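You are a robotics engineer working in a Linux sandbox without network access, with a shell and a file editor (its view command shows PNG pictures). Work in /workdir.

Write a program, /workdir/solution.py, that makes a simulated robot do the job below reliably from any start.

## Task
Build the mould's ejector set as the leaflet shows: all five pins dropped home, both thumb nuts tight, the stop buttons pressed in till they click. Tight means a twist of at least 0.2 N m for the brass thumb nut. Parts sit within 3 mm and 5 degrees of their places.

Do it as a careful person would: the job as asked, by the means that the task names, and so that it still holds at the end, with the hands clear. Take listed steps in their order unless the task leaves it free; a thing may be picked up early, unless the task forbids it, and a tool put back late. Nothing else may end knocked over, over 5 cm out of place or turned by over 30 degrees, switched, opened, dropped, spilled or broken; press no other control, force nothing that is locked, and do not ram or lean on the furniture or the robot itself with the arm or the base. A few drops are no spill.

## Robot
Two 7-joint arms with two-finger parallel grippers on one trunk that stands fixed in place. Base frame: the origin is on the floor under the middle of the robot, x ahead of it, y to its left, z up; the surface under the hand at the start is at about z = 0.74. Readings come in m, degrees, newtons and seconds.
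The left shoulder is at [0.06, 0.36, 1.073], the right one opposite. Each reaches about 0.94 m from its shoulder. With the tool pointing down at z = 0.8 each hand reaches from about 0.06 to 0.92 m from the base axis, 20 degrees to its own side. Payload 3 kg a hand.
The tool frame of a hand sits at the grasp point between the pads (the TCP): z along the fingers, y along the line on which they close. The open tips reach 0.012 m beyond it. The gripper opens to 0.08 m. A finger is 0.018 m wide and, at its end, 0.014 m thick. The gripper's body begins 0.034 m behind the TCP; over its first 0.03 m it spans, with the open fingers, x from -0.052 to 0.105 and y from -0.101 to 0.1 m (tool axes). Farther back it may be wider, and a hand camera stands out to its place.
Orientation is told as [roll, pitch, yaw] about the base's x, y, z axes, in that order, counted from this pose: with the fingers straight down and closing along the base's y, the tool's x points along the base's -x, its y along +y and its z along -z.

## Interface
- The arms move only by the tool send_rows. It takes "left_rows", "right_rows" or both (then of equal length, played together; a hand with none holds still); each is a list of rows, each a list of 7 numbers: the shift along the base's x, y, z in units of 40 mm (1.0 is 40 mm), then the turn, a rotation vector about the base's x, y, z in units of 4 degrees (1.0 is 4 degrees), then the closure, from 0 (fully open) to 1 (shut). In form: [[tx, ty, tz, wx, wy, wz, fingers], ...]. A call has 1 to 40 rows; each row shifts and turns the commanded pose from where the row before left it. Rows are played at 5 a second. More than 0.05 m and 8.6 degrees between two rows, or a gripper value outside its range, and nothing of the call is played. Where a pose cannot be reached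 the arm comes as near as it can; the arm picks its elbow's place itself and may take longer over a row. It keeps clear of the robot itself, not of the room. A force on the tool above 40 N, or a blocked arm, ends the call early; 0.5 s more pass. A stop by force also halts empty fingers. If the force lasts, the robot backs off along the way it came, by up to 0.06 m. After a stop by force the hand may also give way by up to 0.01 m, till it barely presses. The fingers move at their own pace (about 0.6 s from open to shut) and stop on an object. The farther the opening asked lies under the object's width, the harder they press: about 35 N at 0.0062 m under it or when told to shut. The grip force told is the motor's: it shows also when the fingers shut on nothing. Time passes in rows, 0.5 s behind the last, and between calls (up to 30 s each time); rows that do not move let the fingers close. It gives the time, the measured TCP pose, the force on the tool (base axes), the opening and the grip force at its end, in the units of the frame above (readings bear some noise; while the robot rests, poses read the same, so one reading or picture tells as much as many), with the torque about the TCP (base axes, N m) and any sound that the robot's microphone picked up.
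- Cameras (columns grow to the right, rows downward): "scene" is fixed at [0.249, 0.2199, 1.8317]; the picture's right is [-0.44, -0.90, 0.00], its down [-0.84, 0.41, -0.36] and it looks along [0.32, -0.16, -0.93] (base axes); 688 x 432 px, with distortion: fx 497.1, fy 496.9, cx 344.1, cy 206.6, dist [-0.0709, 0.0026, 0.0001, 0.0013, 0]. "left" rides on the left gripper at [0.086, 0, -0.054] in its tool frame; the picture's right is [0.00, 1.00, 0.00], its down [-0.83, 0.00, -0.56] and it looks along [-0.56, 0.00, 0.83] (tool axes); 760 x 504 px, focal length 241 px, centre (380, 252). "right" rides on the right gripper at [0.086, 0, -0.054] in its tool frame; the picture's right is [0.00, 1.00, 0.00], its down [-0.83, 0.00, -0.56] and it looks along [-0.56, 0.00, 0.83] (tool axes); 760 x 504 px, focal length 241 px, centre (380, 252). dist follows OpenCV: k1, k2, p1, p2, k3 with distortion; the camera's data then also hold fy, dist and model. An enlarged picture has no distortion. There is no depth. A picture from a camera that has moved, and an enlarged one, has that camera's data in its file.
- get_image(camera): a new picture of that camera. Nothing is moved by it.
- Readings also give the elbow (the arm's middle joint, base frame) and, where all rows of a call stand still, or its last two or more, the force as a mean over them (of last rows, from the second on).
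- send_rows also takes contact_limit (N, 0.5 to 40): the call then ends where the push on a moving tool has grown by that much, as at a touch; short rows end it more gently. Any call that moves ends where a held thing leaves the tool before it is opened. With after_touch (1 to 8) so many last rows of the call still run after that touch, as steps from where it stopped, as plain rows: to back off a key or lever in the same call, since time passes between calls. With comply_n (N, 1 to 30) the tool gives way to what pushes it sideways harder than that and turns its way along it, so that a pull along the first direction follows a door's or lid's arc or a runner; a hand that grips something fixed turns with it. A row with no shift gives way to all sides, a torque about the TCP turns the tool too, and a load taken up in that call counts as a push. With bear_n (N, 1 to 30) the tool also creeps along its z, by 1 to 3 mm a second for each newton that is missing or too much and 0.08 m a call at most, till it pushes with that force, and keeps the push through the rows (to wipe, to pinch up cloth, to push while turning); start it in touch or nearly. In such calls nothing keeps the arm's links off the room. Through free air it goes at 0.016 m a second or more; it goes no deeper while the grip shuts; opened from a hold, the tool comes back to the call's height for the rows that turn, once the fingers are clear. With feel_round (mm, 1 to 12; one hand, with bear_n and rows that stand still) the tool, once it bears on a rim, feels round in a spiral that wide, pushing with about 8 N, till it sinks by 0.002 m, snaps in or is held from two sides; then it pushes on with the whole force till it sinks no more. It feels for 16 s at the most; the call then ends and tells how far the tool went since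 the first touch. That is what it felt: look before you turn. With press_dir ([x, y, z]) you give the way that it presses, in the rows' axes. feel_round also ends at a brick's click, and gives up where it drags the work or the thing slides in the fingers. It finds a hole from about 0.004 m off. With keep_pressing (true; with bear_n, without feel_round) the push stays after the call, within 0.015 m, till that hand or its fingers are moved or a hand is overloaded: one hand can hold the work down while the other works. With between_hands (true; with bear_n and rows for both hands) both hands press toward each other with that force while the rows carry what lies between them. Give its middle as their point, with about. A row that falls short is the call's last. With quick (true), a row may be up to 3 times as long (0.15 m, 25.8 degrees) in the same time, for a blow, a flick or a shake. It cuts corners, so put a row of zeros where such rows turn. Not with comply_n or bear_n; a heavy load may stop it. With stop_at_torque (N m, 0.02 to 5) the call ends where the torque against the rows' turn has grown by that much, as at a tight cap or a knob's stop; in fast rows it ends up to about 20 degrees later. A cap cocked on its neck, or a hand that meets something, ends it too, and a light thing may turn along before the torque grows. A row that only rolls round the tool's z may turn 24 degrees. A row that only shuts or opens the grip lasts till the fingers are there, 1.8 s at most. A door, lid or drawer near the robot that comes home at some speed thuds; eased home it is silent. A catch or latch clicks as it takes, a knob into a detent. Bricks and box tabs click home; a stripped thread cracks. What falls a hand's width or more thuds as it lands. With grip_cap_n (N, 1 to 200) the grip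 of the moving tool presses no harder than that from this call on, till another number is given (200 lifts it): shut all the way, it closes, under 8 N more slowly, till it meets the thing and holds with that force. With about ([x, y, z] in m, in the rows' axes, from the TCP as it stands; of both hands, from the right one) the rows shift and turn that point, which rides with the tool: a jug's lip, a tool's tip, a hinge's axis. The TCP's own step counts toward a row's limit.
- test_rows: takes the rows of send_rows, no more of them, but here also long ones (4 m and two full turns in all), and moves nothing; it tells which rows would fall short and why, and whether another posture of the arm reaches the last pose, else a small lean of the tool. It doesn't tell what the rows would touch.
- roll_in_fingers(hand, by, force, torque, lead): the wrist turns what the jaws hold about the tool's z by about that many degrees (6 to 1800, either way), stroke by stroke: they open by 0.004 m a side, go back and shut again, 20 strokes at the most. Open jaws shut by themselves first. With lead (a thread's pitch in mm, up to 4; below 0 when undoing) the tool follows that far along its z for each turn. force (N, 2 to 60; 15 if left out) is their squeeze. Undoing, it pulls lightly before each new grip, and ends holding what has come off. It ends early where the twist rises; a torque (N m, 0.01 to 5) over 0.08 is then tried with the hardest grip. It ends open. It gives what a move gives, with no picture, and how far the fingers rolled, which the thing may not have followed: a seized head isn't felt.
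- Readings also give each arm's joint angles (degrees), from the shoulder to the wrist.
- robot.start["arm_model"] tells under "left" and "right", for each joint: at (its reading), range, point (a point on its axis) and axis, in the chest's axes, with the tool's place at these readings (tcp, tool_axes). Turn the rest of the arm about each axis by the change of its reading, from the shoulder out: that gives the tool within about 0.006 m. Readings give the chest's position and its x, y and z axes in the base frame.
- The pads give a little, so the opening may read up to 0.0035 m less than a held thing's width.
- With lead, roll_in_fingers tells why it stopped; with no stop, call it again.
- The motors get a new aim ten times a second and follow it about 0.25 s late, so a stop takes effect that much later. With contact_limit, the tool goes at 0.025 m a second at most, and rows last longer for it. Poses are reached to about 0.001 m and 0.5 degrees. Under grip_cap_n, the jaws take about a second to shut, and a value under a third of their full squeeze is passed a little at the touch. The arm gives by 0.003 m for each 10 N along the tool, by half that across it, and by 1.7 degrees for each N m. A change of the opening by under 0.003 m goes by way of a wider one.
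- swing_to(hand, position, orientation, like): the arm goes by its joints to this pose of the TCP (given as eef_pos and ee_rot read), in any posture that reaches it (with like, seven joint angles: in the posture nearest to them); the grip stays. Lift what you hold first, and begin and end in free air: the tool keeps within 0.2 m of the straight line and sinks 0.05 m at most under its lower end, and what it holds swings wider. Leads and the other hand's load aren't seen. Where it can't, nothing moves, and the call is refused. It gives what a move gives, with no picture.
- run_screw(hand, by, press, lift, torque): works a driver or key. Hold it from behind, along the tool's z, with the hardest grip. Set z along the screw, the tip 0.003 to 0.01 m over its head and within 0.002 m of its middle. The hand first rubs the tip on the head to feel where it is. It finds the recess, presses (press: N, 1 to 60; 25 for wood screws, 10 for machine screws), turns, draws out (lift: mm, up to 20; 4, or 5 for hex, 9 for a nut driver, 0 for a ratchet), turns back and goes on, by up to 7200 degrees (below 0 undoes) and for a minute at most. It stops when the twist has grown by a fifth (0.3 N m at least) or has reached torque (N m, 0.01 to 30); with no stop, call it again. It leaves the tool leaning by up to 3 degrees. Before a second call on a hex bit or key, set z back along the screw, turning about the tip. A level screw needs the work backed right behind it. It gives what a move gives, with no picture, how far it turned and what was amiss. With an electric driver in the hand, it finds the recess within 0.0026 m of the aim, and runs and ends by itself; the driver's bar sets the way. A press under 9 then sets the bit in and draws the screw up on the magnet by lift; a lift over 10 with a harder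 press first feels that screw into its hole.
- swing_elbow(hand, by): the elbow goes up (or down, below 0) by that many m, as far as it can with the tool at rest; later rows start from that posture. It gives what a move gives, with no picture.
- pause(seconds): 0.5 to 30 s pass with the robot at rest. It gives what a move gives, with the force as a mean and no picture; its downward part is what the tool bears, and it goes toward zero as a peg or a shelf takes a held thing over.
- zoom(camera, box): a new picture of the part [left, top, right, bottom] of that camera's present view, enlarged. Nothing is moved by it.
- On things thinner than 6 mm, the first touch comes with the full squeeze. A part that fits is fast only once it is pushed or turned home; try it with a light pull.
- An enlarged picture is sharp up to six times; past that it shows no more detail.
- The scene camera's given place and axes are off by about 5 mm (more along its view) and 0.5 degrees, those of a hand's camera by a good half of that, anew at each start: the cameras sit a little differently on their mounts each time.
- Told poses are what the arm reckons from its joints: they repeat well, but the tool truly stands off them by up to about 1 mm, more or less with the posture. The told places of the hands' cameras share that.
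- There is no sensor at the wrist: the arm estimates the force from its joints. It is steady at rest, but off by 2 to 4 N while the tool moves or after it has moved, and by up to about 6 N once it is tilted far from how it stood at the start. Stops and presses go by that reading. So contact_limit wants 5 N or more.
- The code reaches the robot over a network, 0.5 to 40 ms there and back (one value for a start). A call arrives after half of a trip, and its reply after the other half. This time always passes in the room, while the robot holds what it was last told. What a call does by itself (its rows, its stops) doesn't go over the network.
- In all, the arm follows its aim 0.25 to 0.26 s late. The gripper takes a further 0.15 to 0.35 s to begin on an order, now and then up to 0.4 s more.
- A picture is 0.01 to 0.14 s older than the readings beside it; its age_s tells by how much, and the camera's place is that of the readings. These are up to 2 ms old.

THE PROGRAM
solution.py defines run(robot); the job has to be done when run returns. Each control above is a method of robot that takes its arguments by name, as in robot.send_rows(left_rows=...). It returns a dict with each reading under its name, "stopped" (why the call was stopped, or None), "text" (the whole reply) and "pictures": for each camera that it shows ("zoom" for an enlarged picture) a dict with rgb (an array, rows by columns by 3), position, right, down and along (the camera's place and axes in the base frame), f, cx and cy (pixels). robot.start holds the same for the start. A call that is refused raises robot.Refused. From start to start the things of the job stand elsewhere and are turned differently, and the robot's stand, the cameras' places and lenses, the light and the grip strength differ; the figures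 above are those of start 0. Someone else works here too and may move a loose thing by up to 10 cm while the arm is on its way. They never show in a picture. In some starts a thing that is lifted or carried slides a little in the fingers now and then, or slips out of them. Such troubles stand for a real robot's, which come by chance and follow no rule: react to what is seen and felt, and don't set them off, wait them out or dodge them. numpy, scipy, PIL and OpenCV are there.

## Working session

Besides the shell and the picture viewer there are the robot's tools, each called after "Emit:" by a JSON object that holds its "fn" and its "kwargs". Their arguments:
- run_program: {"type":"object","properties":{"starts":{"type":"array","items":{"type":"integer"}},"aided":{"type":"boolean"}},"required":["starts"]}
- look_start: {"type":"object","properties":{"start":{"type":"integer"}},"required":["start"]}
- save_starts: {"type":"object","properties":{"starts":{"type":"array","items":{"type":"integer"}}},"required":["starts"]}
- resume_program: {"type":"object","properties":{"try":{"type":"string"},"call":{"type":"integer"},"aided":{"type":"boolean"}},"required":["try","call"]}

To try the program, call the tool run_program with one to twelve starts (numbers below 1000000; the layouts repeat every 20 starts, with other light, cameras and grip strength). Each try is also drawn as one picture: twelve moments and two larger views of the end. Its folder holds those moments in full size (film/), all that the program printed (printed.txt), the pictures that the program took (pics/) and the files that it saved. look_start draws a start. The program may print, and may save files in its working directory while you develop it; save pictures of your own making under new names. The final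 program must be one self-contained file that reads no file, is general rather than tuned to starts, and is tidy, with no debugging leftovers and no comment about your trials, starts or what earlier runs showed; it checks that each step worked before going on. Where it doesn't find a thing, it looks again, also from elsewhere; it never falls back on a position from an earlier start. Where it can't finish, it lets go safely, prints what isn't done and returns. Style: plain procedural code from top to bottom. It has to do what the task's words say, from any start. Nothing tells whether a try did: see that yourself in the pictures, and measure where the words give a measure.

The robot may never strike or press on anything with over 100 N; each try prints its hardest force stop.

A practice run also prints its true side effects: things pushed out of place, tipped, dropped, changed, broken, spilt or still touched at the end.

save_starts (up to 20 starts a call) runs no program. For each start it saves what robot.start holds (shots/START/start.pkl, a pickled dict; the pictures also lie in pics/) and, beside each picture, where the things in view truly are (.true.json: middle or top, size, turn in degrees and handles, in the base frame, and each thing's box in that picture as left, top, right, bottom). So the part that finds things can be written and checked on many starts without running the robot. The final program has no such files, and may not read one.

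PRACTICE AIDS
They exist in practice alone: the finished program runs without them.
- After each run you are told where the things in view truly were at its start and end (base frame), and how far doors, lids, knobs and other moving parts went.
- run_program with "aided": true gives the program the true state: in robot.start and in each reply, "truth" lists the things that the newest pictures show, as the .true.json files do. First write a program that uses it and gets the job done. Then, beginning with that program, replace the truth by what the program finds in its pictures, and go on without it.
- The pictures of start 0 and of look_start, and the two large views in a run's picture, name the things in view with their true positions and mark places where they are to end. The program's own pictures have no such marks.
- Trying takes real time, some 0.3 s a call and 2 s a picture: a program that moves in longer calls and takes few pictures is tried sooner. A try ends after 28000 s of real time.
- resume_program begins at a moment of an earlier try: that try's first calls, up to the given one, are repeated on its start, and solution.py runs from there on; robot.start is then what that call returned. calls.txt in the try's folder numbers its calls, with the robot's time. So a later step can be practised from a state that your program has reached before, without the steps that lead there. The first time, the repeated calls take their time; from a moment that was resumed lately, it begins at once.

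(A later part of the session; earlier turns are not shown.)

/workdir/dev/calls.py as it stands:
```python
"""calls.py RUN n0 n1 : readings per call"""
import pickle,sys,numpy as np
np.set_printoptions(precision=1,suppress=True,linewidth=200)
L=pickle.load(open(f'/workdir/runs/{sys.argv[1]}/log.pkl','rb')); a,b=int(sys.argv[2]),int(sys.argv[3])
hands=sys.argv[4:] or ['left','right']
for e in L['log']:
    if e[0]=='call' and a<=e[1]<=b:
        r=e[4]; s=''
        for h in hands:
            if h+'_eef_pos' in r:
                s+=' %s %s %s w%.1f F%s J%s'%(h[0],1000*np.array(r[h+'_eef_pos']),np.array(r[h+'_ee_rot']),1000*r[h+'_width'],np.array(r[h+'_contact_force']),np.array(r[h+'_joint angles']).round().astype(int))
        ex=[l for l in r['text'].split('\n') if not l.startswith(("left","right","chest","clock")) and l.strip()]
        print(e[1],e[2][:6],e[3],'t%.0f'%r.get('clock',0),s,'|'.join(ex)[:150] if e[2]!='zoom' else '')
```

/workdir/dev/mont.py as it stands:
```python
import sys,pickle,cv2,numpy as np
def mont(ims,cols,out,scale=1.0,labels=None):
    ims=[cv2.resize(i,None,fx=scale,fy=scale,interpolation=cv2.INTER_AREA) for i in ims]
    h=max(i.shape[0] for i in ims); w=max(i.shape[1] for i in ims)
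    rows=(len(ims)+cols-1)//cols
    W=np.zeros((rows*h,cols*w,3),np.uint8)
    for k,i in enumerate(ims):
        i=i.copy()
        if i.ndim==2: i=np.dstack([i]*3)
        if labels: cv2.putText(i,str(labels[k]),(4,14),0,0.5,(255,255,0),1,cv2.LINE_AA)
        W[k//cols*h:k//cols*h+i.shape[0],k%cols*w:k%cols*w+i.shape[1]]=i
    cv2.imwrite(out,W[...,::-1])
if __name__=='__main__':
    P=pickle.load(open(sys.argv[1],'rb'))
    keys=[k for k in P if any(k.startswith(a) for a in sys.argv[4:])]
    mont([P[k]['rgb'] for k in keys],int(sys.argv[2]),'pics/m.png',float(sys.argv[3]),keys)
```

Emit:
{"fn": "run_program", "kwargs": {"starts": [4,5,6,7,8,9,10,11,12,13,14,15], "aided": true}}

```text
start 4: the program ran to its end; ended at 205 s after 132 calls; force stops 0; side effects: none; picture: runs/021_start4/film.png
truly, at the start (base frame, m): mould core plate middle [0.507, 0.014, 0.803], turned 98.0 degrees; ejector pin middle [0.616, -0.163, 0.79], turned -87.0 degrees; ejector pin middle [0.618, -0.213, 0.79], turned -87.0 degrees; ejector pin middle [0.621, -0.263, 0.79], turned -87.0 degrees; ejector pin middle [0.624, -0.313, 0.79], turned -87.0 degrees; bronze sprue pin middle [0.567, -0.18, 0.79], turned -87.0 degrees; die spring middle [0.612, 0.003, 0.755], turned 99.0 degrees; spacer rail middle [0.412, 0.485, 0.771], turned -60.0 degrees; die spring middle [0.495, -0.155, 0.755], turned -146.0 degrees; spacer rail middle [0.696, 0.374, 0.771], turned -23.0 degrees; red retainer plate middle [0.354, 0.071, 0.757], turned -111.0 degrees; green back plate middle [0.601, 0.251, 0.746], turned -170.0 degrees; brass thumb nut middle [0.462, -0.216, 0.747], turned -44.0 degrees; black stop button middle [0.57, -0.245, 0.78], turned -87.0 degrees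; brass thumb nut middle [0.373, -0.212, 0.747], turned 62.0 degrees; black stop button middle [0.573, -0.3, 0.78], turned -87.0 degrees
truly, at the end (base frame, m): mould core plate middle [0.507, 0.014, 0.803], turned 98.0 degrees; ejector pin middle [0.616, -0.163, 0.79], turned -87.0 degrees; ejector pin middle [0.529, -0.024, 0.811], turned -65.0 degrees; ejector pin middle [0.621, -0.263, 0.79], turned -87.0 degrees; ejector pin middle [0.624, -0.313, 0.79], turned -87.0 degrees; bronze sprue pin middle [0.567, -0.18, 0.79], turned -87.0 degrees; die spring middle [0.517, -0.055, 0.828], turned 96.0 degrees; spacer rail middle [0.412, 0.485, 0.771], turned -60.0 degrees; die spring middle [0.499, 0.083, 0.828], turned -149.0 degrees; spacer rail middle [0.696, 0.374, 0.771], turned -23.0 degrees; red retainer plate middle [0.508, 0.014, 0.86], turned -83.0 degrees; green back plate middle [0.601, 0.251, 0.746], turned -170.0 degrees; brass thumb nut middle [0.462, -0.216, 0.747], turned -44.0 degrees; black stop button middle [0.57, -0.245, 0.78], turned -87.0 degrees; brass thumb nut middle [0.373, -0.212, 0.747], turned 62.0 degrees; black stop button middle [0.573, -0.3, 0.78], turned -87.0 degrees
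#121 Trying again: the pin is not where it was
#123 Trying again: the pin is not where it was
#125 Trying again: the pin is not where it was
#127 Trying again: the pin is not where it was
#129 Trying again: the pin is not where it was
#131 Trying again: the pin is not where it was
#131 Not done: the pin could not be put in
#132 calls 132 cpu 18 built 4

start 5: the program ran to its end; ended at 789 s after 530 calls; force stops 0; side effects: none; picture: runs/021_start5/film.png
truly, at the start (base frame, m): mould core plate middle [0.506, 0.092, 0.803], turned 147.0 degrees; ejector pin middle [0.638, -0.214, 0.79], turned -109.0 degrees; ejector pin middle [0.621, -0.261, 0.79], turned -109.0 degrees; ejector pin middle [0.605, -0.308, 0.79], turned -109.0 degrees; ejector pin middle [0.588, -0.356, 0.79], turned -109.0 degrees; bronze sprue pin middle [0.586, -0.212, 0.79], turned -109.0 degrees; die spring middle [0.404, -0.286, 0.755], turned 76.0 degrees; spacer rail middle [0.528, 0.479, 0.771], turned -176.0 degrees; die spring middle [0.657, -0.11, 0.755], turned -137.0 degrees; spacer rail middle [0.751, 0.426, 0.771], turned -115.0 degrees; red retainer plate middle [0.518, 0.251, 0.757], turned 0.0 degrees; green back plate middle [0.518, 0.343, 0.746], turned -166.0 degrees; brass thumb nut middle [0.409, -0.198, 0.747], turned 122.0 degrees; black stop button middle [0.564, -0.273, 0.78], turned -109.0 degrees; brass thumb nut middle [0.716, 0.02, 0.747], turned -60.0 degrees; black stop button middle [0.546, -0.325, 0.78], turned -109.0 degrees
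truly, at the end (base frame, m): mould core plate middle [0.506, 0.092, 0.803], turned 147.0 degrees; ejector pin middle [0.549, 0.084, 0.811], turned -106.0 degrees; bronze sprue pin middle [0.506, 0.092, 0.811], turned -162.0 degrees; die spring middle [0.448, 0.131, 0.828], turned 65.0 degrees; spacer rail middle [0.536, 0.138, 0.844], turned 147.0 degrees; die spring middle [0.565, 0.054, 0.828], turned -142.0 degrees; spacer rail middle [0.476, 0.046, 0.844], turned -34.0 degrees; red retainer plate middle [0.506, 0.092, 0.86], turned -34.0 degrees; green back plate middle [0.506, 0.092, 0.861], turned 146.0 degrees; brass thumb nut middle [0.484, 0.107, 0.874], turned 95.0 degrees; black stop button middle [0.557, 0.038, 0.867], turned 166.0 degrees; brass thumb nut middle [0.529, 0.077, 0.874], turned -84.0 degrees; black stop button middle [0.454, 0.146, 0.867], turned -114.0 degrees; pin block middle [0.59, -0.277, 0.76], turned -109.0 degrees
#38    SLIP #38 the spring slipped out of the fingers [ 404. -286.  768.    0.   -0.   -0.] [ 404. -286.  793.    0.   -0.   -0.]
#41       truth die spring [0.405, -0.286, 0.755] 68.0 0 [0.74, 0.77]
#41 Trying again: the spring slipped out of the fingers
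#530 calls 530 cpu 27 built 15

start 6: the program ran to its end; ended at 239 s after 159 calls; force stops 0; side effects: none; picture: runs/021_start6/film.png
truly, at the start (base frame, m): mould core plate middle [0.491, -0.022, 0.803], turned -11.0 degrees; ejector pin middle [0.539, -0.151, 0.79], turned -80.0 degrees; ejector pin middle [0.547, -0.2, 0.79], turned -80.0 degrees; ejector pin middle [0.556, -0.249, 0.79], turned -80.0 degrees; ejector pin middle [0.564, -0.298, 0.79], turned -80.0 degrees; bronze sprue pin middle [0.492, -0.174, 0.79], turned -80.0 degrees; die spring middle [0.394, -0.243, 0.755], turned -140.0 degrees; spacer rail middle [0.46, 0.485, 0.771], turned 174.0 degrees; die spring middle [0.54, 0.099, 0.755], turned -42.0 degrees; spacer rail middle [0.729, 0.43, 0.771], turned 118.0 degrees; red retainer plate middle [0.543, 0.162, 0.757], turned 1.0 degrees; green back plate middle [0.578, 0.378, 0.746], turned 155.0 degrees; brass thumb nut middle [0.632, -0.093, 0.747], turned 79.0 degrees; black stop button middle [0.503, -0.238, 0.78], turned -80.0 degrees; brass thumb nut middle [0.488, -0.37, 0.747], turned -165.0 degrees; black stop button middle [0.512, -0.292, 0.78], turned -80.0 degrees
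truly, at the end (base frame, m): mould core plate middle [0.491, -0.022, 0.803], turned -11.0 degrees; ejector pin middle [0.527, -0.046, 0.811], turned -21.0 degrees; ejector pin middle [0.534, -0.014, 0.811], turned 5.0 degrees; ejector pin middle [0.556, -0.249, 0.79], turned -80.0 degrees; ejector pin middle [0.564, -0.298, 0.79], turned -80.0 degrees; bronze sprue pin middle [0.492, -0.174, 0.79], turned -80.0 degrees; die spring middle [0.559, -0.035, 0.828], turned -140.0 degrees; spacer rail middle [0.46, 0.485, 0.771], turned 174.0 degrees; die spring middle [0.422, -0.01, 0.828], turned -43.0 degrees; spacer rail middle [0.729, 0.43, 0.771], turned 118.0 degrees; red retainer plate middle [0.491, -0.023, 0.86], turned -11.0 degrees; green back plate middle [0.578, 0.378, 0.746], turned 155.0 degrees; brass thumb nut middle [0.632, -0.093, 0.747], turned 79.0 degrees; black stop button middle [0.503, -0.238, 0.78], turned -80.0 degrees; brass thumb nut middle [0.488, -0.37, 0.747], turned -165.0 degrees; black stop button middle [0.512, -0.292, 0.78], turned -80.0 degrees
#112 Trying again: the pin is not where it was
#138 Trying again: the pin has moved
#142 Trying again: the pin has moved
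#146 Trying again: the pin has moved
#150 Trying again: the pin has moved
#154 Trying again: the pin has moved
#158 Trying again: the pin has moved
#158 Not done: the pin could not be put in
#159 calls 159 cpu 18 built 5

start 7: the program ran to its end; ended at 341 s after 240 calls; force stops 0; side effects: none; picture: runs/021_start7/film.png
truly, at the start (base frame, m): mould core plate middle [0.492, -0.086, 0.803], turned -81.0 degrees; ejector pin middle [0.537, -0.24, 0.79], turned -85.0 degrees; ejector pin middle [0.541, -0.289, 0.79], turned -85.0 degrees; ejector pin middle [0.546, -0.339, 0.79], turned -85.0 degrees; ejector pin middle [0.55, -0.389, 0.79], turned -85.0 degrees; bronze sprue pin middle [0.488, -0.259, 0.79], turned -85.0 degrees; die spring middle [0.65, -0.346, 0.755], turned -154.0 degrees; spacer rail middle [0.465, 0.126, 0.771], turned 147.0 degrees; die spring middle [0.541, -0.508, 0.755], turned -121.0 degrees; spacer rail middle [0.357, 0.27, 0.771], turned -156.0 degrees; red retainer plate middle [0.338, -0.144, 0.757], turned 76.0 degrees; green back plate middle [0.307, 0.088, 0.746], turned -122.0 degrees; brass thumb nut middle [0.307, -0.316, 0.747], turned 148.0 degrees; black stop button middle [0.494, -0.324, 0.78], turned -85.0 degrees; brass thumb nut middle [0.651, -0.302, 0.747], turned 101.0 degrees; black stop button middle [0.499, -0.378, 0.78], turned -85.0 degrees
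truly, at the end (base frame, m): mould core plate middle [0.492, -0.086, 0.803], turned -81.0 degrees; ejector pin middle [0.469, -0.049, 0.811], turned -1.0 degrees; ejector pin middle [0.481, -0.129, 0.811], turned -21.0 degrees; bronze sprue pin middle [0.492, -0.087, 0.811], turned -114.0 degrees; die spring middle [0.481, -0.017, 0.828], turned -155.0 degrees; spacer rail middle [0.465, 0.126, 0.771], turned 147.0 degrees; die spring middle [0.503, -0.156, 0.828], turned -111.0 degrees; spacer rail middle [0.357, 0.27, 0.771], turned -156.0 degrees; red retainer plate middle [0.492, -0.087, 0.86], turned 99.0 degrees; green back plate middle [0.492, -0.087, 0.861], turned -81.0 degrees; brass thumb nut middle [0.307, -0.316, 0.747], turned 148.0 degrees; black stop button middle [0.494, -0.324, 0.78], turned -85.0 degrees; brass thumb nut middle [0.651, -0.302, 0.747], turned 101.0 degrees; black stop button middle [0.499, -0.378, 0.78], turned -85.0 degrees; pin block middle [0.519, -0.316, 0.76], turned -85.0 degrees
#219 Trying again: the right hand did not get to its place
#223 Trying again: the right hand did not get to its place
#227 Trying again: the right hand did not get to its place
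#231 Trying again: the right hand did not get to its place
#235 Trying again: the right hand did not get to its place
#239 Trying again: the right hand did not get to its place
#239 Not done: the nut could not be put in
#240 calls 240 cpu 20 built 9

start 8: the program ran to its end; ended at 785 s after 524 calls; force stops 0; side effects: none; picture: runs/021_start8/film.png
truly, at the start (base frame, m): mould core plate middle [0.63, 0.035, 0.803], turned -100.0 degrees; ejector pin middle [0.615, -0.163, 0.79], turned -83.0 degrees; ejector pin middle [0.621, -0.212, 0.79], turned -83.0 degrees; ejector pin middle [0.627, -0.262, 0.79], turned -83.0 degrees; ejector pin middle [0.634, -0.311, 0.79], turned -83.0 degrees; bronze sprue pin middle [0.567, -0.184, 0.79], turned -83.0 degrees; die spring middle [0.465, -0.328, 0.755], turned 69.0 degrees; spacer rail middle [0.649, 0.299, 0.771], turned -62.0 degrees; die spring middle [0.471, -0.124, 0.755], turned 157.0 degrees; spacer rail middle [0.515, 0.469, 0.771], turned 179.0 degrees; red retainer plate middle [0.449, 0.198, 0.757], turned 52.0 degrees; green back plate middle [0.489, 0.358, 0.746], turned 162.0 degrees; brass thumb nut middle [0.39, 0.006, 0.747], turned -116.0 degrees; black stop button middle [0.575, -0.248, 0.78], turned -83.0 degrees; brass thumb nut middle [0.696, -0.212, 0.747], turned -160.0 degrees; black stop button middle [0.582, -0.303, 0.78], turned -83.0 degrees
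truly, at the end (base frame, m): mould core plate middle [0.63, 0.035, 0.803], turned -100.0 degrees; ejector pin middle [0.62, 0.077, 0.811], turned 52.0 degrees; ejector pin middle [0.639, -0.007, 0.811], turned -86.0 degrees; ejector pin middle [0.606, -0.002, 0.811], turned -25.0 degrees; bronze sprue pin middle [0.63, 0.035, 0.811], turned -134.0 degrees; spacer rail middle [0.576, 0.045, 0.844], turned -100.0 degrees; die spring middle [0.618, -0.034, 0.828], turned 156.0 degrees; spacer rail middle [0.683, 0.025, 0.844], turned 80.0 degrees; red retainer plate middle [0.63, 0.035, 0.86], turned 80.0 degrees; green back plate middle [0.63, 0.035, 0.861], turned 80.0 degrees; brass thumb nut middle [0.625, 0.008, 0.874], turned -144.0 degrees; black stop button middle [0.6, -0.034, 0.867], turned -51.0 degrees; brass thumb nut middle [0.635, 0.061, 0.874], turned -157.0 degrees; black stop button middle [0.659, 0.104, 0.867], turned -50.0 degrees
#524 calls 524 cpu 24 built 15

start 9: the program ran to its end; ended at 709 s after 487 calls; force stops 0; side effects: none; picture: runs/021_start9/film.png
truly, at the start (base frame, m): mould core plate middle [0.299, -0.041, 0.803], turned -95.0 degrees; ejector pin middle [0.563, -0.198, 0.79], turned -101.0 degrees; ejector pin middle [0.554, -0.247, 0.79], turned -101.0 degrees; ejector pin middle [0.544, -0.296, 0.79], turned -101.0 degrees; ejector pin middle [0.534, -0.345, 0.79], turned -101.0 degrees; bronze sprue pin middle [0.512, -0.203, 0.79], turned -101.0 degrees; die spring middle [0.547, -0.445, 0.755], turned -134.0 degrees; spacer rail middle [0.531, 0.338, 0.771], turned 51.0 degrees; die spring middle [0.458, -0.055, 0.755], turned 125.0 degrees; spacer rail middle [0.491, 0.503,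 0.771], turned 167.0 degrees; red retainer plate middle [0.488, 0.156, 0.757], turned -140.0 degrees; green back plate middle [0.337, 0.272, 0.746], turned 73.0 degrees; brass thumb nut middle [0.544, 0.025, 0.747], turned 4.0 degrees; black stop button middle [0.499, -0.267, 0.78], turned -101.0 degrees; brass thumb nut middle [0.385, -0.211, 0.747], turned 15.0 degrees; black stop button middle [0.488, -0.321, 0.78], turned -101.0 degrees
truly, at the end (base frame, m): mould core plate middle [0.299, -0.041, 0.803], turned -95.0 degrees; ejector pin middle [0.313, -0.082, 0.811], turned 6.0 degrees; bronze sprue pin middle [0.299, -0.042, 0.811], turned -167.0 degrees; die spring middle [0.294, -0.111, 0.828], turned -120.0 degrees; spacer rail middle [0.244, -0.037, 0.844], turned 85.0 degrees; die spring middle [0.305, 0.028, 0.828], turned 140.0 degrees; spacer rail middle [0.353, -0.045, 0.844], turned 85.0 degrees; red retainer plate middle [0.299, -0.041, 0.86], turned -95.0 degrees; green back plate middle [0.299, -0.041, 0.861], turned 86.0 degrees; brass thumb nut middle [0.297, -0.068, 0.874], turned -21.0 degrees; black stop button middle [0.277, -0.113, 0.867], turned 115.0 degrees; brass thumb nut middle [0.301, -0.015, 0.874], turned 37.0 degrees; black stop button middle [0.321, 0.03, 0.867], turned -104.0 degrees; pin block middle [0.525, -0.267, 0.76], turned -101.0 degrees
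#487 calls 487 cpu 24 built 15

start 10: the program ran to its end; ended at 762 s after 515 calls; force stops 0; side effects: none; picture: runs/021_start10/film.png
truly, at the start (base frame, m): mould core plate middle [0.571, 0.097, 0.803], turned 2.0 degrees; ejector pin middle [0.587, -0.176, 0.79], turned -90.0 degrees; ejector pin middle [0.587, -0.226, 0.79], turned -90.0 degrees; ejector pin middle [0.587, -0.276, 0.79], turned -90.0 degrees; ejector pin middle [0.587, -0.326, 0.79], turned -90.0 degrees; bronze sprue pin middle [0.537, -0.191, 0.79], turned -90.0 degrees; die spring middle [0.451, -0.272, 0.755], turned 32.0 degrees; spacer rail middle [0.462, 0.307, 0.771], turned -110.0 degrees; die spring middle [0.66, -0.131, 0.755], turned -136.0 degrees; spacer rail middle [0.448, 0.473, 0.771], turned 11.0 degrees; red retainer plate middle [0.661, 0.232, 0.757], turned 15.0 degrees; green back plate middle [0.669, 0.396, 0.746], turned 138.0 degrees; brass thumb nut middle [0.395, -0.118, 0.747], turned 73.0 degrees; black stop button middle [0.537, -0.256, 0.78], turned -90.0 degrees; brass thumb nut middle [0.376, -0.456, 0.747], turned -112.0 degrees; black stop button middle [0.537, -0.311, 0.78], turned -90.0 degrees
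truly, at the end (base frame, m): mould core plate middle [0.571, 0.097, 0.803], turned 2.0 degrees; ejector pin middle [0.611, 0.115, 0.811], turned -84.0 degrees; bronze sprue pin middle [0.571, 0.097, 0.811], turned -137.0 degrees; die spring middle [0.501, 0.095, 0.828], turned 13.0 degrees; spacer rail middle [0.573, 0.042, 0.844], turned -178.0 degrees; die spring middle [0.641, 0.099, 0.828], turned -133.0 degrees; spacer rail middle [0.57, 0.152, 0.844], turned 2.0 degrees; red retainer plate middle [0.571, 0.097, 0.86], turned 2.0 degrees; green back plate middle [0.571, 0.097, 0.861], turned -178.0 degrees; brass thumb nut middle [0.544, 0.096, 0.874], turned 47.0 degrees; black stop button middle [0.644, 0.083, 0.867], turned -138.0 degrees; brass thumb nut middle [0.598, 0.098, 0.874], turned -169.0 degrees; black stop button middle [0.497, 0.112, 0.867], turned -88.0 degrees; pin block middle [0.563, -0.251, 0.76], turned -90.0 degrees
#515 calls 515 cpu 25 built 15

start 11: the program ran to its end; ended at 769 s after 524 calls; force stops 0; side effects: none; picture: runs/021_start11/film.png
truly, at the start (base frame, m): mould core plate middle [0.612, -0.031, 0.803], turned -171.0 degrees; ejector pin middle [0.572, -0.235, 0.79], turned -90.0 degrees; ejector pin middle [0.572, -0.285, 0.79], turned -90.0 degrees; ejector pin middle [0.573, -0.335, 0.79], turned -90.0 degrees; ejector pin middle [0.573, -0.385, 0.79], turned -90.0 degrees; bronze sprue pin middle [0.522, -0.25, 0.79], turned -90.0 degrees; die spring middle [0.41, 0.044, 0.755], turned 102.0 degrees; spacer rail middle [0.472, 0.448, 0.771], turned 61.0 degrees; die spring middle [0.792, -0.3, 0.755], turned -91.0 degrees; spacer rail middle [0.702, 0.189, 0.771], turned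 97.0 degrees; red retainer plate middle [0.455, 0.207, 0.757], turned 6.0 degrees; green back plate middle [0.525, 0.312, 0.746], turned -11.0 degrees; brass thumb nut middle [0.47, 0.117, 0.747], turned 64.0 degrees; black stop button middle [0.523, -0.315, 0.78], turned -90.0 degrees; brass thumb nut middle [0.441, -0.128, 0.747], turned 57.0 degrees; black stop button middle [0.523, -0.37, 0.78], turned -90.0 degrees
truly, at the end (base frame, m): mould core plate middle [0.612, -0.031, 0.803], turned -171.0 degrees; ejector pin middle [0.649, -0.007, 0.811], turned -173.0 degrees; ejector pin middle [0.575, -0.053, 0.811], turned 22.0 degrees; die spring middle [0.544, -0.041, 0.828], turned 101.0 degrees; spacer rail middle [0.621, -0.086, 0.844], turned 9.0 degrees; spacer rail middle [0.604, 0.024, 0.844], turned 9.0 degrees; red retainer plate middle [0.612, -0.03, 0.86], turned 9.0 degrees; green back plate middle [0.613, -0.031, 0.861], turned 9.0 degrees; brass thumb nut middle [0.586, -0.035, 0.874], turned 41.0 degrees; black stop button middle [0.538, -0.026, 0.867], turned -121.0 degrees; brass thumb nut middle [0.639, -0.026, 0.874], turned 24.0 degrees; black stop button middle [0.687, -0.035, 0.867], turned -91.0 degrees; pin block middle [0.549, -0.31, 0.76], turned -90.0 degrees
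#50 Trying again: the spring has moved
#52 Trying again: the spring is not where it was
#129 Trying again: the pin has moved
#524 calls 524 cpu 27 built 15

start 12: the program ran to its end; ended at 557 s after 380 calls; force stops 0; side effects: none; picture: runs/021_start12/film.png
truly, at the start (base frame, m): mould core plate middle [0.498, -0.055, 0.803], turned -177.0 degrees; ejector pin middle [0.608, -0.234, 0.79], turned -122.0 degrees; ejector pin middle [0.582, -0.276, 0.79], turned -122.0 degrees; ejector pin middle [0.555, -0.319, 0.79], turned -122.0 degrees; ejector pin middle [0.529, -0.361, 0.79], turned -122.0 degrees; bronze sprue pin middle [0.558, -0.22, 0.79], turned -122.0 degrees; die spring middle [0.753, -0.105, 0.755], turned 122.0 degrees; spacer rail middle [0.712, 0.325, 0.771], turned 96.0 degrees; die spring middle [0.765, 0.059, 0.755], turned -144.0 degrees; spacer rail middle [0.502, 0.203, 0.771], turned 59.0 degrees; red retainer plate middle [0.689, 0.191, 0.757], turned 2.0 degrees; green back plate middle [0.502, 0.423, 0.746], turned 162.0 degrees; brass thumb nut middle [0.637, -0.443, 0.747], turned -63.0 degrees; black stop button middle [0.523, -0.276, 0.78], turned -122.0 degrees; brass thumb nut middle [0.693, -0.037, 0.747], turned -121.0 degrees; black stop button middle [0.495, -0.322, 0.78], turned -122.0 degrees
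truly, at the end (base frame, m): mould core plate middle [0.498, -0.056, 0.803], turned -177.0 degrees; ejector pin middle [0.537, -0.037, 0.811], turned -72.0 degrees; ejector pin middle [0.456, -0.041, 0.811], turned -102.0 degrees; bronze sprue pin middle [0.497, -0.056, 0.811], turned -161.0 degrees; die spring middle [0.568, -0.052, 0.828], turned 125.0 degrees; spacer rail middle [0.712, 0.325, 0.771], turned 96.0 degrees; die spring middle [0.428, -0.06, 0.828], turned -143.0 degrees; spacer rail middle [0.502, 0.203, 0.771], turned 59.0 degrees; red retainer plate middle [0.498, -0.055, 0.86], turned 3.0 degrees; green back plate middle [0.497, -0.055, 0.861], turned -177.0 degrees; brass thumb nut middle [0.525, -0.054, 0.874], turned -91.0 degrees; black stop button middle [0.523, -0.276, 0.78], turned -122.0 degrees; brass thumb nut middle [0.693, -0.037, 0.747], turned -121.0 degrees; black stop button middle [0.495, -0.322, 0.78], turned -122.0 degrees; pin block middle [0.548, -0.285, 0.76], turned -122.0 degrees; leaflet middle [0.909, 0.068, 0.873], turned -90.0 degrees
#379 Not done: the nut does not come tight
#380 calls 380 cpu 18 built 9

start 13: the program ran to its end; ended at 94 s after 56 calls; force stops 0; side effects: none; picture: runs/021_start13/film.png
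truly, at the start (base frame, m): mould core plate middle [0.549, -0.022, 0.803], turned -95.0 degrees; ejector pin middle [0.469, -0.19, 0.79], turned -60.0 degrees; ejector pin middle [0.493, -0.234, 0.79], turned -60.0 degrees; ejector pin middle [0.518, -0.277, 0.79], turned -60.0 degrees; ejector pin middle [0.543, -0.321, 0.79], turned -60.0 degrees; bronze sprue pin middle [0.433, -0.228, 0.79], turned -60.0 degrees; die spring middle [0.426, 0.015, 0.755], turned 129.0 degrees; spacer rail middle [0.326, 0.35, 0.771], turned -42.0 degrees; die spring middle [0.286, -0.229, 0.755], turned 101.0 degrees; spacer rail middle [0.631, 0.313, 0.771], turned 125.0 degrees; red retainer plate middle [0.464, 0.134, 0.757], turned 0.0 degrees; green back plate middle [0.378, 0.229, 0.746], turned -7.0 degrees; brass thumb nut middle [0.626, -0.317, 0.747], turned -51.0 degrees; black stop button middle [0.465, -0.285, 0.78], turned -60.0 degrees; brass thumb nut middle [0.286, -0.037, 0.747], turned 108.0 degrees; black stop button middle [0.492, -0.332, 0.78], turned -60.0 degrees
truly, at the end (base frame, m): mould core plate middle [0.549, -0.022, 0.803], turned -95.0 degrees; ejector pin middle [0.469, -0.19, 0.79], turned -60.0 degrees; ejector pin middle [0.493, -0.234, 0.79], turned -60.0 degrees; ejector pin middle [0.518, -0.277, 0.79], turned -60.0 degrees; ejector pin middle [0.543, -0.321, 0.79], turned -60.0 degrees; bronze sprue pin middle [0.433, -0.228, 0.79], turned -60.0 degrees; die spring middle [0.426, 0.015, 0.755], turned 129.0 degrees; spacer rail middle [0.326, 0.35, 0.771], turned -42.0 degrees; die spring middle [0.286, -0.229, 0.755], turned 101.0 degrees; spacer rail middle [0.631, 0.313, 0.771], turned 125.0 degrees; red retainer plate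 middle [0.464, 0.134, 0.757], turned 0.0 degrees; green back plate middle [0.378, 0.229, 0.746], turned -7.0 degrees; brass thumb nut middle [0.626, -0.317, 0.747], turned -51.0 degrees; black stop button middle [0.465, -0.285, 0.78], turned -60.0 degrees; brass thumb nut middle [0.286, -0.037, 0.747], turned 108.0 degrees; black stop button middle [0.492, -0.332, 0.78], turned -60.0 degrees
#35 Trying again: the right hand did not get to its place
#39 Trying again: the right hand did not get to its place
#43 Trying again: the right hand did not get to its place
#47 Trying again: the right hand did not get to its place
#51 Trying again: the right hand did not get to its place
#55 Trying again: the right hand did not get to its place
#55 Not done: the spring could not be put in
#56 calls 56 cpu 11 built 0

start 14: the program ran to its end; ended at 514 s after 350 calls; force stops 0; side effects: none; picture: runs/021_start14/film.png
truly, at the start (base frame, m): mould core plate middle [0.524, -0.011, 0.803], turned 174.0 degrees; ejector pin middle [0.535, -0.182, 0.79], turned -80.0 degrees; ejector pin middle [0.544, -0.232, 0.79], turned -80.0 degrees; ejector pin middle [0.553, -0.281, 0.79], turned -80.0 degrees; ejector pin middle [0.562, -0.33, 0.79], turned -80.0 degrees; bronze sprue pin middle [0.488, -0.206, 0.79], turned -80.0 degrees; die spring middle [0.406, 0.139, 0.755], turned -172.0 degrees; die spring middle [0.319, -0.148, 0.755], turned -37.0 degrees; spacer rail middle [0.631, 0.492, 0.771], turned -144.0 degrees; red retainer plate middle [0.561, 0.268, 0.757], turned -61.0 degrees; green back plate middle [0.412, 0.295, 0.746], turned -119.0 degrees; brass thumb nut middle [0.319, -0.332, 0.747], turned 174.0 degrees; black stop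 button middle [0.5, -0.27, 0.78], turned -80.0 degrees; brass thumb nut middle [0.389, 0.097, 0.747], turned 78.0 degrees; black stop button middle [0.51, -0.324, 0.78], turned -80.0 degrees; leaflet middle [0.808, 0.093, 0.873], turned -81.0 degrees
truly, at the end (base frame, m): mould core plate middle [0.524, -0.011, 0.803], turned 174.0 degrees; ejector pin middle [0.563, -0.033, 0.811], turned -27.0 degrees; ejector pin middle [0.566, 0.001, 0.811], turned 12.0 degrees; ejector pin middle [0.487, 0.009, 0.811], turned -96.0 degrees; ejector pin middle [0.483, -0.025, 0.811], turned -140.0 degrees; bronze sprue pin middle [0.525, -0.012, 0.811], turned -133.0 degrees; die spring middle [0.455, -0.005, 0.828], turned -175.0 degrees; spacer rail middle [0.309, 0.512, 0.771], turned -130.0 degrees; die spring middle [0.595, -0.019, 0.828], turned -30.0 degrees; spacer rail middle [0.631, 0.492, 0.771], turned -144.0 degrees; red retainer plate middle [0.525, -0.012, 0.86], turned -6.0 degrees; green back plate middle [0.525, -0.012, 0.861], turned 174.0 degrees; brass thumb nut middle [0.319, -0.332, 0.747], turned 174.0 degrees; black stop button middle [0.5, -0.27, 0.78], turned -80.0 degrees; brass thumb nut middle [0.552, -0.015, 0.876], turned 141.0 degrees; black stop button middle [0.51, -0.324, 0.78], turned -80.0 degrees
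#329 Trying again: the right hand did not get to its place
#333 Trying again: the right hand did not get to its place
#337 Trying again: the right hand did not get to its place
#341 Trying again: the right hand did not get to its place
#345 Trying again: the right hand did not get to its place
#349 Trying again: the right hand did not get to its place
#349 Not done: the nut could not be put in
#350 calls 350 cpu 23 built 10

start 15: the program ran to its end; ended at 763 s after 527 calls; force stops 0; side effects: none; picture: runs/021_start15/film.png
truly, at the start (base frame, m): mould core plate middle [0.436, 0.093, 0.803], turned 175.0 degrees; ejector pin middle [0.554, -0.081, 0.79], turned -80.0 degrees; ejector pin middle [0.562, -0.13, 0.79], turned -80.0 degrees; ejector pin middle [0.571, -0.179, 0.79], turned -80.0 degrees; ejector pin middle [0.58, -0.229, 0.79], turned -80.0 degrees; bronze sprue pin middle [0.507, -0.104, 0.79], turned -80.0 degrees; die spring middle [0.376, -0.15, 0.755], turned 171.0 degrees; spacer rail middle [0.431, 0.487, 0.771], turned 138.0 degrees; die spring middle [0.487, -0.31, 0.755], turned -179.0 degrees; spacer rail middle [0.64, 0.398, 0.771], turned -38.0 degrees; red retainer plate middle [0.433, 0.25, 0.757], turned 11.0 degrees; green back plate middle [0.399, 0.345, 0.746], turned 5.0 degrees; brass thumb nut middle [0.385, -0.015, 0.747], turned 63.0 degrees; black stop button middle [0.518, -0.168, 0.78], turned -80.0 degrees; brass thumb nut middle [0.555, -0.309, 0.747], turned 63.0 degrees; black stop button middle [0.528, -0.223, 0.78], turned -80.0 degrees
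truly, at the end (base frame, m): mould core plate middle [0.436, 0.093, 0.803], turned 175.0 degrees; ejector pin middle [0.395, 0.08, 0.811], turned -111.0 degrees; ejector pin middle [0.398, 0.113, 0.811], turned 65.0 degrees; ejector pin middle [0.474, 0.073, 0.811], turned -81.0 degrees; ejector pin middle [0.477, 0.106, 0.811], turned -156.0 degrees; bronze sprue pin middle [0.436, 0.093, 0.811], turned -138.0 degrees; die spring middle [0.367, 0.1, 0.828], turned 176.0 degrees; spacer rail middle [0.44, 0.148, 0.844], turned 175.0 degrees; spacer rail middle [0.431, 0.039, 0.844], turned -5.0 degrees; red retainer plate middle [0.436, 0.093, 0.86], turned -5.0 degrees; green back plate middle [0.436, 0.093, 0.861], turned -5.0 degrees; brass thumb nut middle [0.463, 0.091, 0.874], turned 82.0 degrees; black stop button middle [0.365, 0.116, 0.867], turned -145.0 degrees; brass thumb nut middle [0.409, 0.095, 0.874], turned 45.0 degrees; black stop button middle [0.507, 0.07, 0.867], turned -75.0 degrees
#527 calls 527 cpu 26 built 15
```

```bash
cd /workdir; for s in 4 6; do echo "=== $s"; tail -22 runs/021_start$s/detail.txt | cut -c1-170; done; echo; for s in 5 8 9 10 11 12 14 15; do echo "== $s"; grep twist runs/021_start$s/detail.txt | cut -c1-150; done
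```

```text
=== 4
    fit #101 rack [ 0. -0.  0.] [ 0.  0. -0.] share 0.91 [ 595.9 -239.7  740. ] 0.2s
    fit #103 pin [-0.17 -1.26  0.  ] [0. 0. 0.] share 0.78 [ 618.3 -213.3  746. ] 0.1s
   got #108 right [ 617.6 -213.5  867.6  -37.1    0.3    0.1] w 7.2
    fit #110 red [ 0.54  0.27 -0.16] [ 0.    0.   -0.04] share 0.90 [508.   12.9 842.8] 0.2s
    fit #111 pin held [-1.88 -0.17  1.06] [-0.    0.76 -0.  ] share 0.97 [530.1 -24.2 865.7] 0.0s
   short 0.7 False [0.7, -0.7, -0.2]
== pin (40, -17, 767.0)  #119 t=188
    fit #121 rack [189.73   4.66   0.  ] [0.   0.   0.26] share 0.20 [586.1 -70.8 740. ] 0.2s
    fit #121 rack [-2.21  1.26  0.  ] [ 0.    0.   -0.87] share 0.17 [587.2 -68.5 740. ] 0.2s
Trying again: the pin is not where it was
    fit #123 rack [6.62 4.41 0.  ] [ 0.   0.  -2.9] share 0.19 [590.9 -77.2 740. ] 0.2s
Trying again: the pin is not where it was
    fit #125 rack [6.17 3.43 0.  ] [ 0.    0.   -2.36] share 0.21 [589.8 -76.8 740. ] 0.2s
Trying again: the pin is not where it was
    fit #127 rack [5.87 4.48 0.  ] [ 0.    0.   -3.06] share 0.18 [590.9 -76.4 740. ] 0.2s
Trying again: the pin is not where it was
    fit #129 rack [6.43 4.37 0.  ] [ 0.    0.   -3.09] share 0.15 [590.8 -77.  740. ] 0.2s
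Trying again: the pin is not where it was
    fit #131 rack [5.6  4.89 0.  ] [ 0.    0.   -3.19] share 0.13 [591.3 -76.1 740. ] 0.2s
Trying again: the pin is not where it was
Not done: the pin could not be put in
calls 132 cpu 18 built 4
=== 6
    fit #140 rack [-9.26 -8.13  0.  ] [ 0.    0.   -0.03] share 0.97 [ 527.9 -228.5  740. ] 0.2s
    fit #140 rack [-0. -0.  0.] [ 0.  0. -0.] share 0.97 [ 527.9 -228.5  740. ] 0.1s
    fit #142 pin [ 0. -0.  0.] [0. 0. 0.] share 0.00 [ 548.2 -199.6  746. ] 0.0s
Trying again: the pin has moved
    fit #144 rack [-9.72 -8.39  0.  ] [0.   0.   0.07] share 0.96 [ 527.9 -228.4  740. ] 0.2s
    fit #144 rack [ 0. -0.  0.] [0. 0. 0.] share 0.96 [ 527.9 -228.4  740. ] 0.2s
    fit #146 pin [ 0. -0.  0.] [0. 0. 0.] share 0.00 [ 548.2 -199.4  746. ] 0.1s
Trying again: the pin has moved
    fit #148 rack [-9.28 -7.8   0.  ] [ 0.    0.   -0.01] share 0.96 [ 527.7 -228.6  740. ] 0.2s
    fit #148 rack [-0. -0.  0.] [0. 0. 0.] share 0.96 [ 527.7 -228.6  740. ] 0.2s
    fit #150 pin [ 0. -0.  0.] [0. 0. 0.] share 0.00 [ 548.1 -199.7  746. ] 0.0s
Trying again: the pin has moved
    fit #152 rack [-9.5  -8.15  0.  ] [ 0.    0.   -0.06] share 0.96 [ 527.6 -228.6  740. ] 0.2s
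    fit #152 rack [-0.  0.  0.] [0. 0. 0.] share 0.96 [ 527.6 -228.6  740. ] 0.2s
    fit #154 pin [ 0. -0.  0.] [ 0.  0. -0.] share 0.00 [ 548.  -199.7  746. ] 0.0s
Trying again: the pin has moved
    fit #156 rack [-9.41 -7.94  0.  ] [ 0.    0.   -0.02] share 0.97 [ 527.8 -228.8  740. ] 0.2s
    fit #156 rack [ 0. -0.  0.] [0. 0. 0.] share 0.96 [ 527.8 -228.8  740. ] 0.2s
    fit #158 pin [-0. -0.  0.] [ 0.  0. -0.] share 0.00 [ 548.2 -199.9  746. ] 0.0s
Trying again: the pin has moved
Not done: the pin could not be put in
calls 159 cpu 18 built 5

== 5
   twist False False 2355 [529.5  77.6 882.6  22.3   0.1   0. ] 0.05 [0.3, 0.29, 0.25] [3.6, -0.9, -0.7] 23.7 508.2
   twist True False 2361 [529.3  77.4 882.5  50.    0.2   0. ] 0.03 [0.0, -0.01, -0.03] [-0.3, 0.6, -0.6] 23.7 514.7
   twist False False 2220 [483.3 107.4 882.3 155.4   0.2   0.1] -0.14 [0.06, 0.24, -0.15] [0.5, -1.0, -0.8] 23.7 644.2
   twist True False 2248 [484.4 107.2 882.8 196.1   0.1   0. ] -0.03 [0.14, 0.22, 0.0] [1.6, -0.2, -0.2] 23.7 655.2
== 8
   twist False False 2234 [624.6   7.9 882.9  45.7  -0.1   0. ] -0.12 [0.2, 0.15, -0.13] [-0.7, -2.7, -1.5] 23.7 460.3
   twist True True 2304 [624.5   8.4 882.9 -14.6   0.    0.1] -0.12 [-0.05, -0.04, 0.17] [-1.8, 0.5, 0.5] 23.7 474.3
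   twist False False 2381 [624.7   8.  882.5 -22.7  -0.1   0. ] -0.07 [-0.1, -0.05, -0.42] [-0.6, 0.1, -0.1] 23.7 482.1
   twist True True 2451 [625.    8.  882.6 -14.4  -0.1   0. ] -0.15 [-0.18, -0.04, 0.1] [-0.1, 0.4, -0.1] 23.8 497.5
   twist False False 2454 [624.2   6.8 883.9  51.3  -0.4   0.2] -0.01 [-0.17, 0.22, -0.07] [1.2, 1.4, -0.1] 23.7 505.3
   twist True False 2462 [624.6   7.4 883.   47.6   0.    0.1] -0.18 [-0.01, 0.1, -0.21] [-0.2, -0.6, -0.7] 23.7 516.6
   twist False False 2198 [634.8  61.4 882.6 210.6   0.1  -0.1] 0.06 [0.05, 0.11, 0.0] [1.5, 1.9, 0.2] 23.900000000000002 655.5
   twist True False 2199 [634.9  61.4 882.6 212.3   0.1   0. ] 0.06 [-0.08, 0.03, 0.09] [0.2, 0.5, -0.5] 23.7 661.4
== 9
   twist False False 2191 [ 296.9  -68.5  882.5 -182.5    0.2    0. ] -0.07 [0.17, 0.26, -0.12] [-1.0, 0.4, 0.6] 23.7 440.0
   twist True False 2195 [296.5 -68.4 882.6  22.    0.2   0. ] -0.01 [0.17, 0.0, -0.07] [0.7, 0.1, -1.1] 23.400000000000002 447.9
   twist False False 2182 [301.1 -14.7 883.3 230.9   0.2  -0.1] -0.01 [0.16, 0.01, -0.31] [0.7, 1.5, -0.7] 23.400000000000002 571.2
   twist True False 2183 [301.2 -14.7 883.3 231.1   0.1  -0.1] -0.04 [-0.12, -0.13, -0.21] [-1.3, 2.0, -1.3] 23.400000000000002 576.9
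== 10
   twist False False 2196 [599.9  97.6 882.6 184.4  -0.4  -0.4] 0.15 [-0.05, 0.04, 0.11] [0.9, 2.8, -1.3] 23.7 486.8
   twist True False 2206 [600.1  98.5 883.5 206.7  -0.2   0. ] -0.02 [-0.21, 0.18, 0.07] [-0.2, 2.2, -1.9] 23.400000000000002 495.1
   twist False False 2204 [543.4  95.5 882.3  92.9  -0.1   0. ] 0.14 [-0.06, 0.18, -0.18] [0.1, 1.1, -0.6] 23.7 617.7
   twist True False 2215 [542.7  95.9 882.3 209.5   0.   -0.1] 0.1 [-0.05, 0.12, -0.05] [-0.8, 1.4, 0.1] 23.400000000000002 626.5
== 11
   twist False False 2200 [586.  -34.6 883.9 -95.9   0.    0.1] -0.01 [-0.42, 0.05, 0.03] [0.5, 2.1, -0.1] 23.7 461.2
   twist True False 2206 [585.6 -35.1 883.7  44.4  -0.3   0. ] -0.11 [-0.3, 0.12, 0.04] [-0.2, 1.8, -0.1] 24.2 474.3
   twist False False 2190 [640.3 -26.9 882.9 187.8   0.    0.1] 0.03 [0.02, 0.21, -0.07] [-0.4, -2.2, 1.7] 23.7 606.0
   twist True True 2260 [640.5 -27.5 882.7 137.1  -0.1   0.1] 0.03 [0.1, 0.26, -0.17] [4.3, -4.5, 0.0] 23.900000000000002 621.0
   twist False False 2286 [640.6 -27.1 882.7 180.5   0.    0.1] 0.03 [-0.14, 0.03, -0.06] [-0.3, -1.5, -0.6] 24.2 627.4
   twist True False 2315 [640.9 -27.4 882.9 178.1  -0.1   0.1] -0.01 [0.1, 0.23, -0.25] [2.2, -3.6, 2.1] 24.2 638.0
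== 12
== 14
   twist False False 482 [ 551.7  -13.9  887.1 -214.1   -0.3    0.1] 0.03 [0.26, 0.06, 0.24] [0.6, -1.2, -1.0] 23.599999999999998 379.2
   twist True True 552 [551.9 -13.9 887.9 -20.2  -0.2  -0. ] -0.04 [0.17, 0.08, 0.12] [-0.2, -1.1, -1.5] 23.900000000000002 398.6
   twist False False 1929 [552.6 -14.3 883.2  -3.9   0.2   0.1] -0.07 [0.16, 0.12, 0.08] [0.6, -1.0, 0.7] 23.900000000000002 466.4
   twist True False 1941 [552.4 -14.  883.4  37.7   0.4   0. ] -0.01 [0.03, 0.12, 0.22] [-0.2, 0.3, 0.1] 23.599999999999998 474.1
== 15
   twist False False 1331 [408.9  95.4 885.8  75.   -0.1  -0.1] -0.02 [0.03, 0.09, 0.07] [1.5, -0.3, 0.0] 23.7 416.9
   twist True True 1401 [408.7  95.5 885.4 160.1  -0.1   0. ] 0.06 [0.01, 0.11, -0.1] [0.0, 0.0, 0.0] 24.2 430.9
   twist False False 1644 [409.4  95.1 884.5 -13.4  -0.3  -0.2] -0.04 [0.16, -0.01, 0.09] [-2.0, -0.4, 1.3] 24.2 441.2
   twist True True 1714 [409.2  95.2 884.2 159.5  -0.2  -0.1] 0.14 [0.04, 0.14, 0.02] [-0.9, 0.2, -0.2] 24.2 456.0
   twist False False 2177 [409.   95.2 883.   30.6  -0.4   0.1] -0.03 [0.12, -0.16, -0.02] [-1.2, 0.5, 1.0] 23.8 474.3
   twist True False 2198 [408.6  95.5 883.1 208.1  -0.6   0. ] 0.09 [0.12, 0.06, -0.15] [-0.3, 0.7, 0.2] 23.7 484.4
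   twist False False 2188 [464.4  89.5 882.9 152.5  -0.1  -0.1] -0.01 [0.14, 0.15, -0.07] [1.1, 0.3, 0.8] 23.8 617.5
   twist True False 2196 [463.2  90.6 883.2 217.5  -0.2   0. ] -0.01 [-0.07, 0.15, -0.11] [-0.4, 1.8, -0.2] 23.7 624.4
```

```bash
cd /workdir; python3 dev/calls.py 021_start7 214 219 right | cut -c1-220; python3 dev/calls.py 021_start13 29 35 right | cut -c1-220; python3 dev/calls.py 021_start14 324 329 right | cut -c1-220; python3 dev/show.py 021_start4 2 0.8 121 101; cp pics/m.png pics/m4.png; grep -n "fit" runs/021_start6/detail.txt | sed -n 14,24p | cut -c1-140
```

```text
214 send_r {} t308  r [491.7 -85.5 963.4] [ 0.1 -0.3 99. ] w65.7 F[-1.   0.6  0.8] J[ 13   2  19 133  -1  45 -66] 
215 zoom {'camera': 'right', 'box': [111, 0, 646, 355]} t0  
216 send_r {} t312  r [ 310.4 -317.3  955.3] [ -0.2  -0.2 100.2] w41.7 F[-0.8  1.1  0.9] J[ -36  -71   57  174   55   75 -131] 
217 zoom {'camera': 'right', 'box': [93, 0, 673, 385]} t0  
218 send_r {} t314  r [ 307.1 -315.7  923.1] [ 0.2  0.2 99.7] w41.7 F[0.1 0.2 1.5] J[ -46  -94   75  174   75   96 -139] 
219 send_r {} t315  r [ 307.1 -315.4  923.1] [ 0.2  0.1 99.7] w41.7 F[-0.7 -0.1  1.1] J[ -46  -95   75  174   76   96 -140] 
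29 zoom {'camera': 'right', 'box': [175, 84, 400, 233]} t0  
30 send_r {} t61  r [550.2 -21.6 962.8] [ 0.2  0.  39.8] w79.9 F[2.3 0.5 1.8] J[ 30  15   4 115  -1  50  -4] 
31 zoom {'camera': 'right', 'box': [232, 90, 517, 279]} t0  
32 send_r {} t66  r [ 287.9 -233.1  955.1] [-0.2  0.  40. ] w38.5 F[ 1.  -1.3  0.8] J[ 69 -61 -50 174 -48  65  24] 
33 zoom {'camera': 'right', 'box': [90, 0, 674, 387]} t0  
34 send_r {} t67  r [ 287.1 -228.5  929.5] [ 0.   0.  39.9] w38.5 F[2.4 0.3 0.5] J[ 77 -66 -62 174 -60  69  31] 
35 send_r {} t68  r [ 287.1 -228.5  929. ] [ 0.1  0.  39.9] w38.5 F[ 2.9 -0.2  0.6] J[ 77 -65 -63 174 -60  68  31] 
324 zoom {'camera': 'left', 'box': [175, 0, 712, 356]} t0  
325 send_r {} t484  r [ 429.5 -519.5 1079.7] [0.1 0.1 0.1] w23.2 F[ 0.6  1.4 -0.7] J[ 11 -30 -31 143 -17  65  -9] 
326 send_r {} t488  r [ 322.2 -333.6  954.8] [-0.1  0.1  0. ] w42.2 F[-1.2  0.3  0.4] J[ 43 -58 -47 174 -45  62  38] 
327 zoom {'camera': 'right', 'box': [84, 0, 684, 397]} t0  
328 send_r {} t489  r [ 320.5 -333.   932.2] [ 0.2  0.  -0.1] w42.2 F[ 0.4 -0.3  0.3] J[ 54 -67 -63 174 -60  70  48] 
329 send_r {} t490  r [ 319.3 -333.3  932.2] [0.1 0.  0. ] w42.2 F[0.3 0.1 0.6] J[ 54 -68 -63 174 -61  71  48] 
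25:    fit #82 red held [ 0.22 -0.39 -0.3 ] [ 0.26 -0.15  0.08] share 0.93 [489.9 -22.  877.8] 0.2s
28:    fit #92 rack [71.28 -9.08  0.  ] [0.   0.   0.18] share 0.53 [ 518.8 -177.5  740. ] 0.2s
29:    fit #92 rack [ 5.79 -0.02  0.  ] [0.   0.   0.02] share 0.56 [ 519.8 -183.2  740. ] 0.2s
30:    fit #94 pin [-3.95 -0.96  0.  ] [ 0.  0. -0.] share 0.78 [ 547.1 -199.8  746. ] 0.1s
32:    fit #103 red [ 0.34 -0.48 -0.25] [ 0.    0.   -0.07] share 0.85 [490.9 -22.8 842.8] 0.2s
33:    fit #104 pin held [-1.78  0.05  1.1 ] [-0.    0.76 -0.  ] share 0.92 [533.5 -11.7 866.6] 0.0s
36:    fit #112 rack [-16.4    3.56   0.  ] [0.   0.   0.43] share 0.91 [ 527.8 -228.7  740. ] 0.2s
37:    fit #112 rack [ 0. -0.  0.] [ 0.  0. -0.] share 0.91 [ 527.8 -228.7  740. ] 0.1s
39:    fit #114 rack [0.05 0.15 0.  ] [ 0.    0.   -0.11] share 0.89 [ 528.  -228.7  740. ] 0.2s
40:    fit #116 pin [ 0.02 -0.75  0.  ] [0. 0. 0.] share 0.88 [ 539.1 -150.7  746. ] 0.1s
42:    fit #123 red [ 0.42 -0.51  0.13] [0.   0.   0.16] share 0.89 [491.  -22.8 843.1] 0.3s
```

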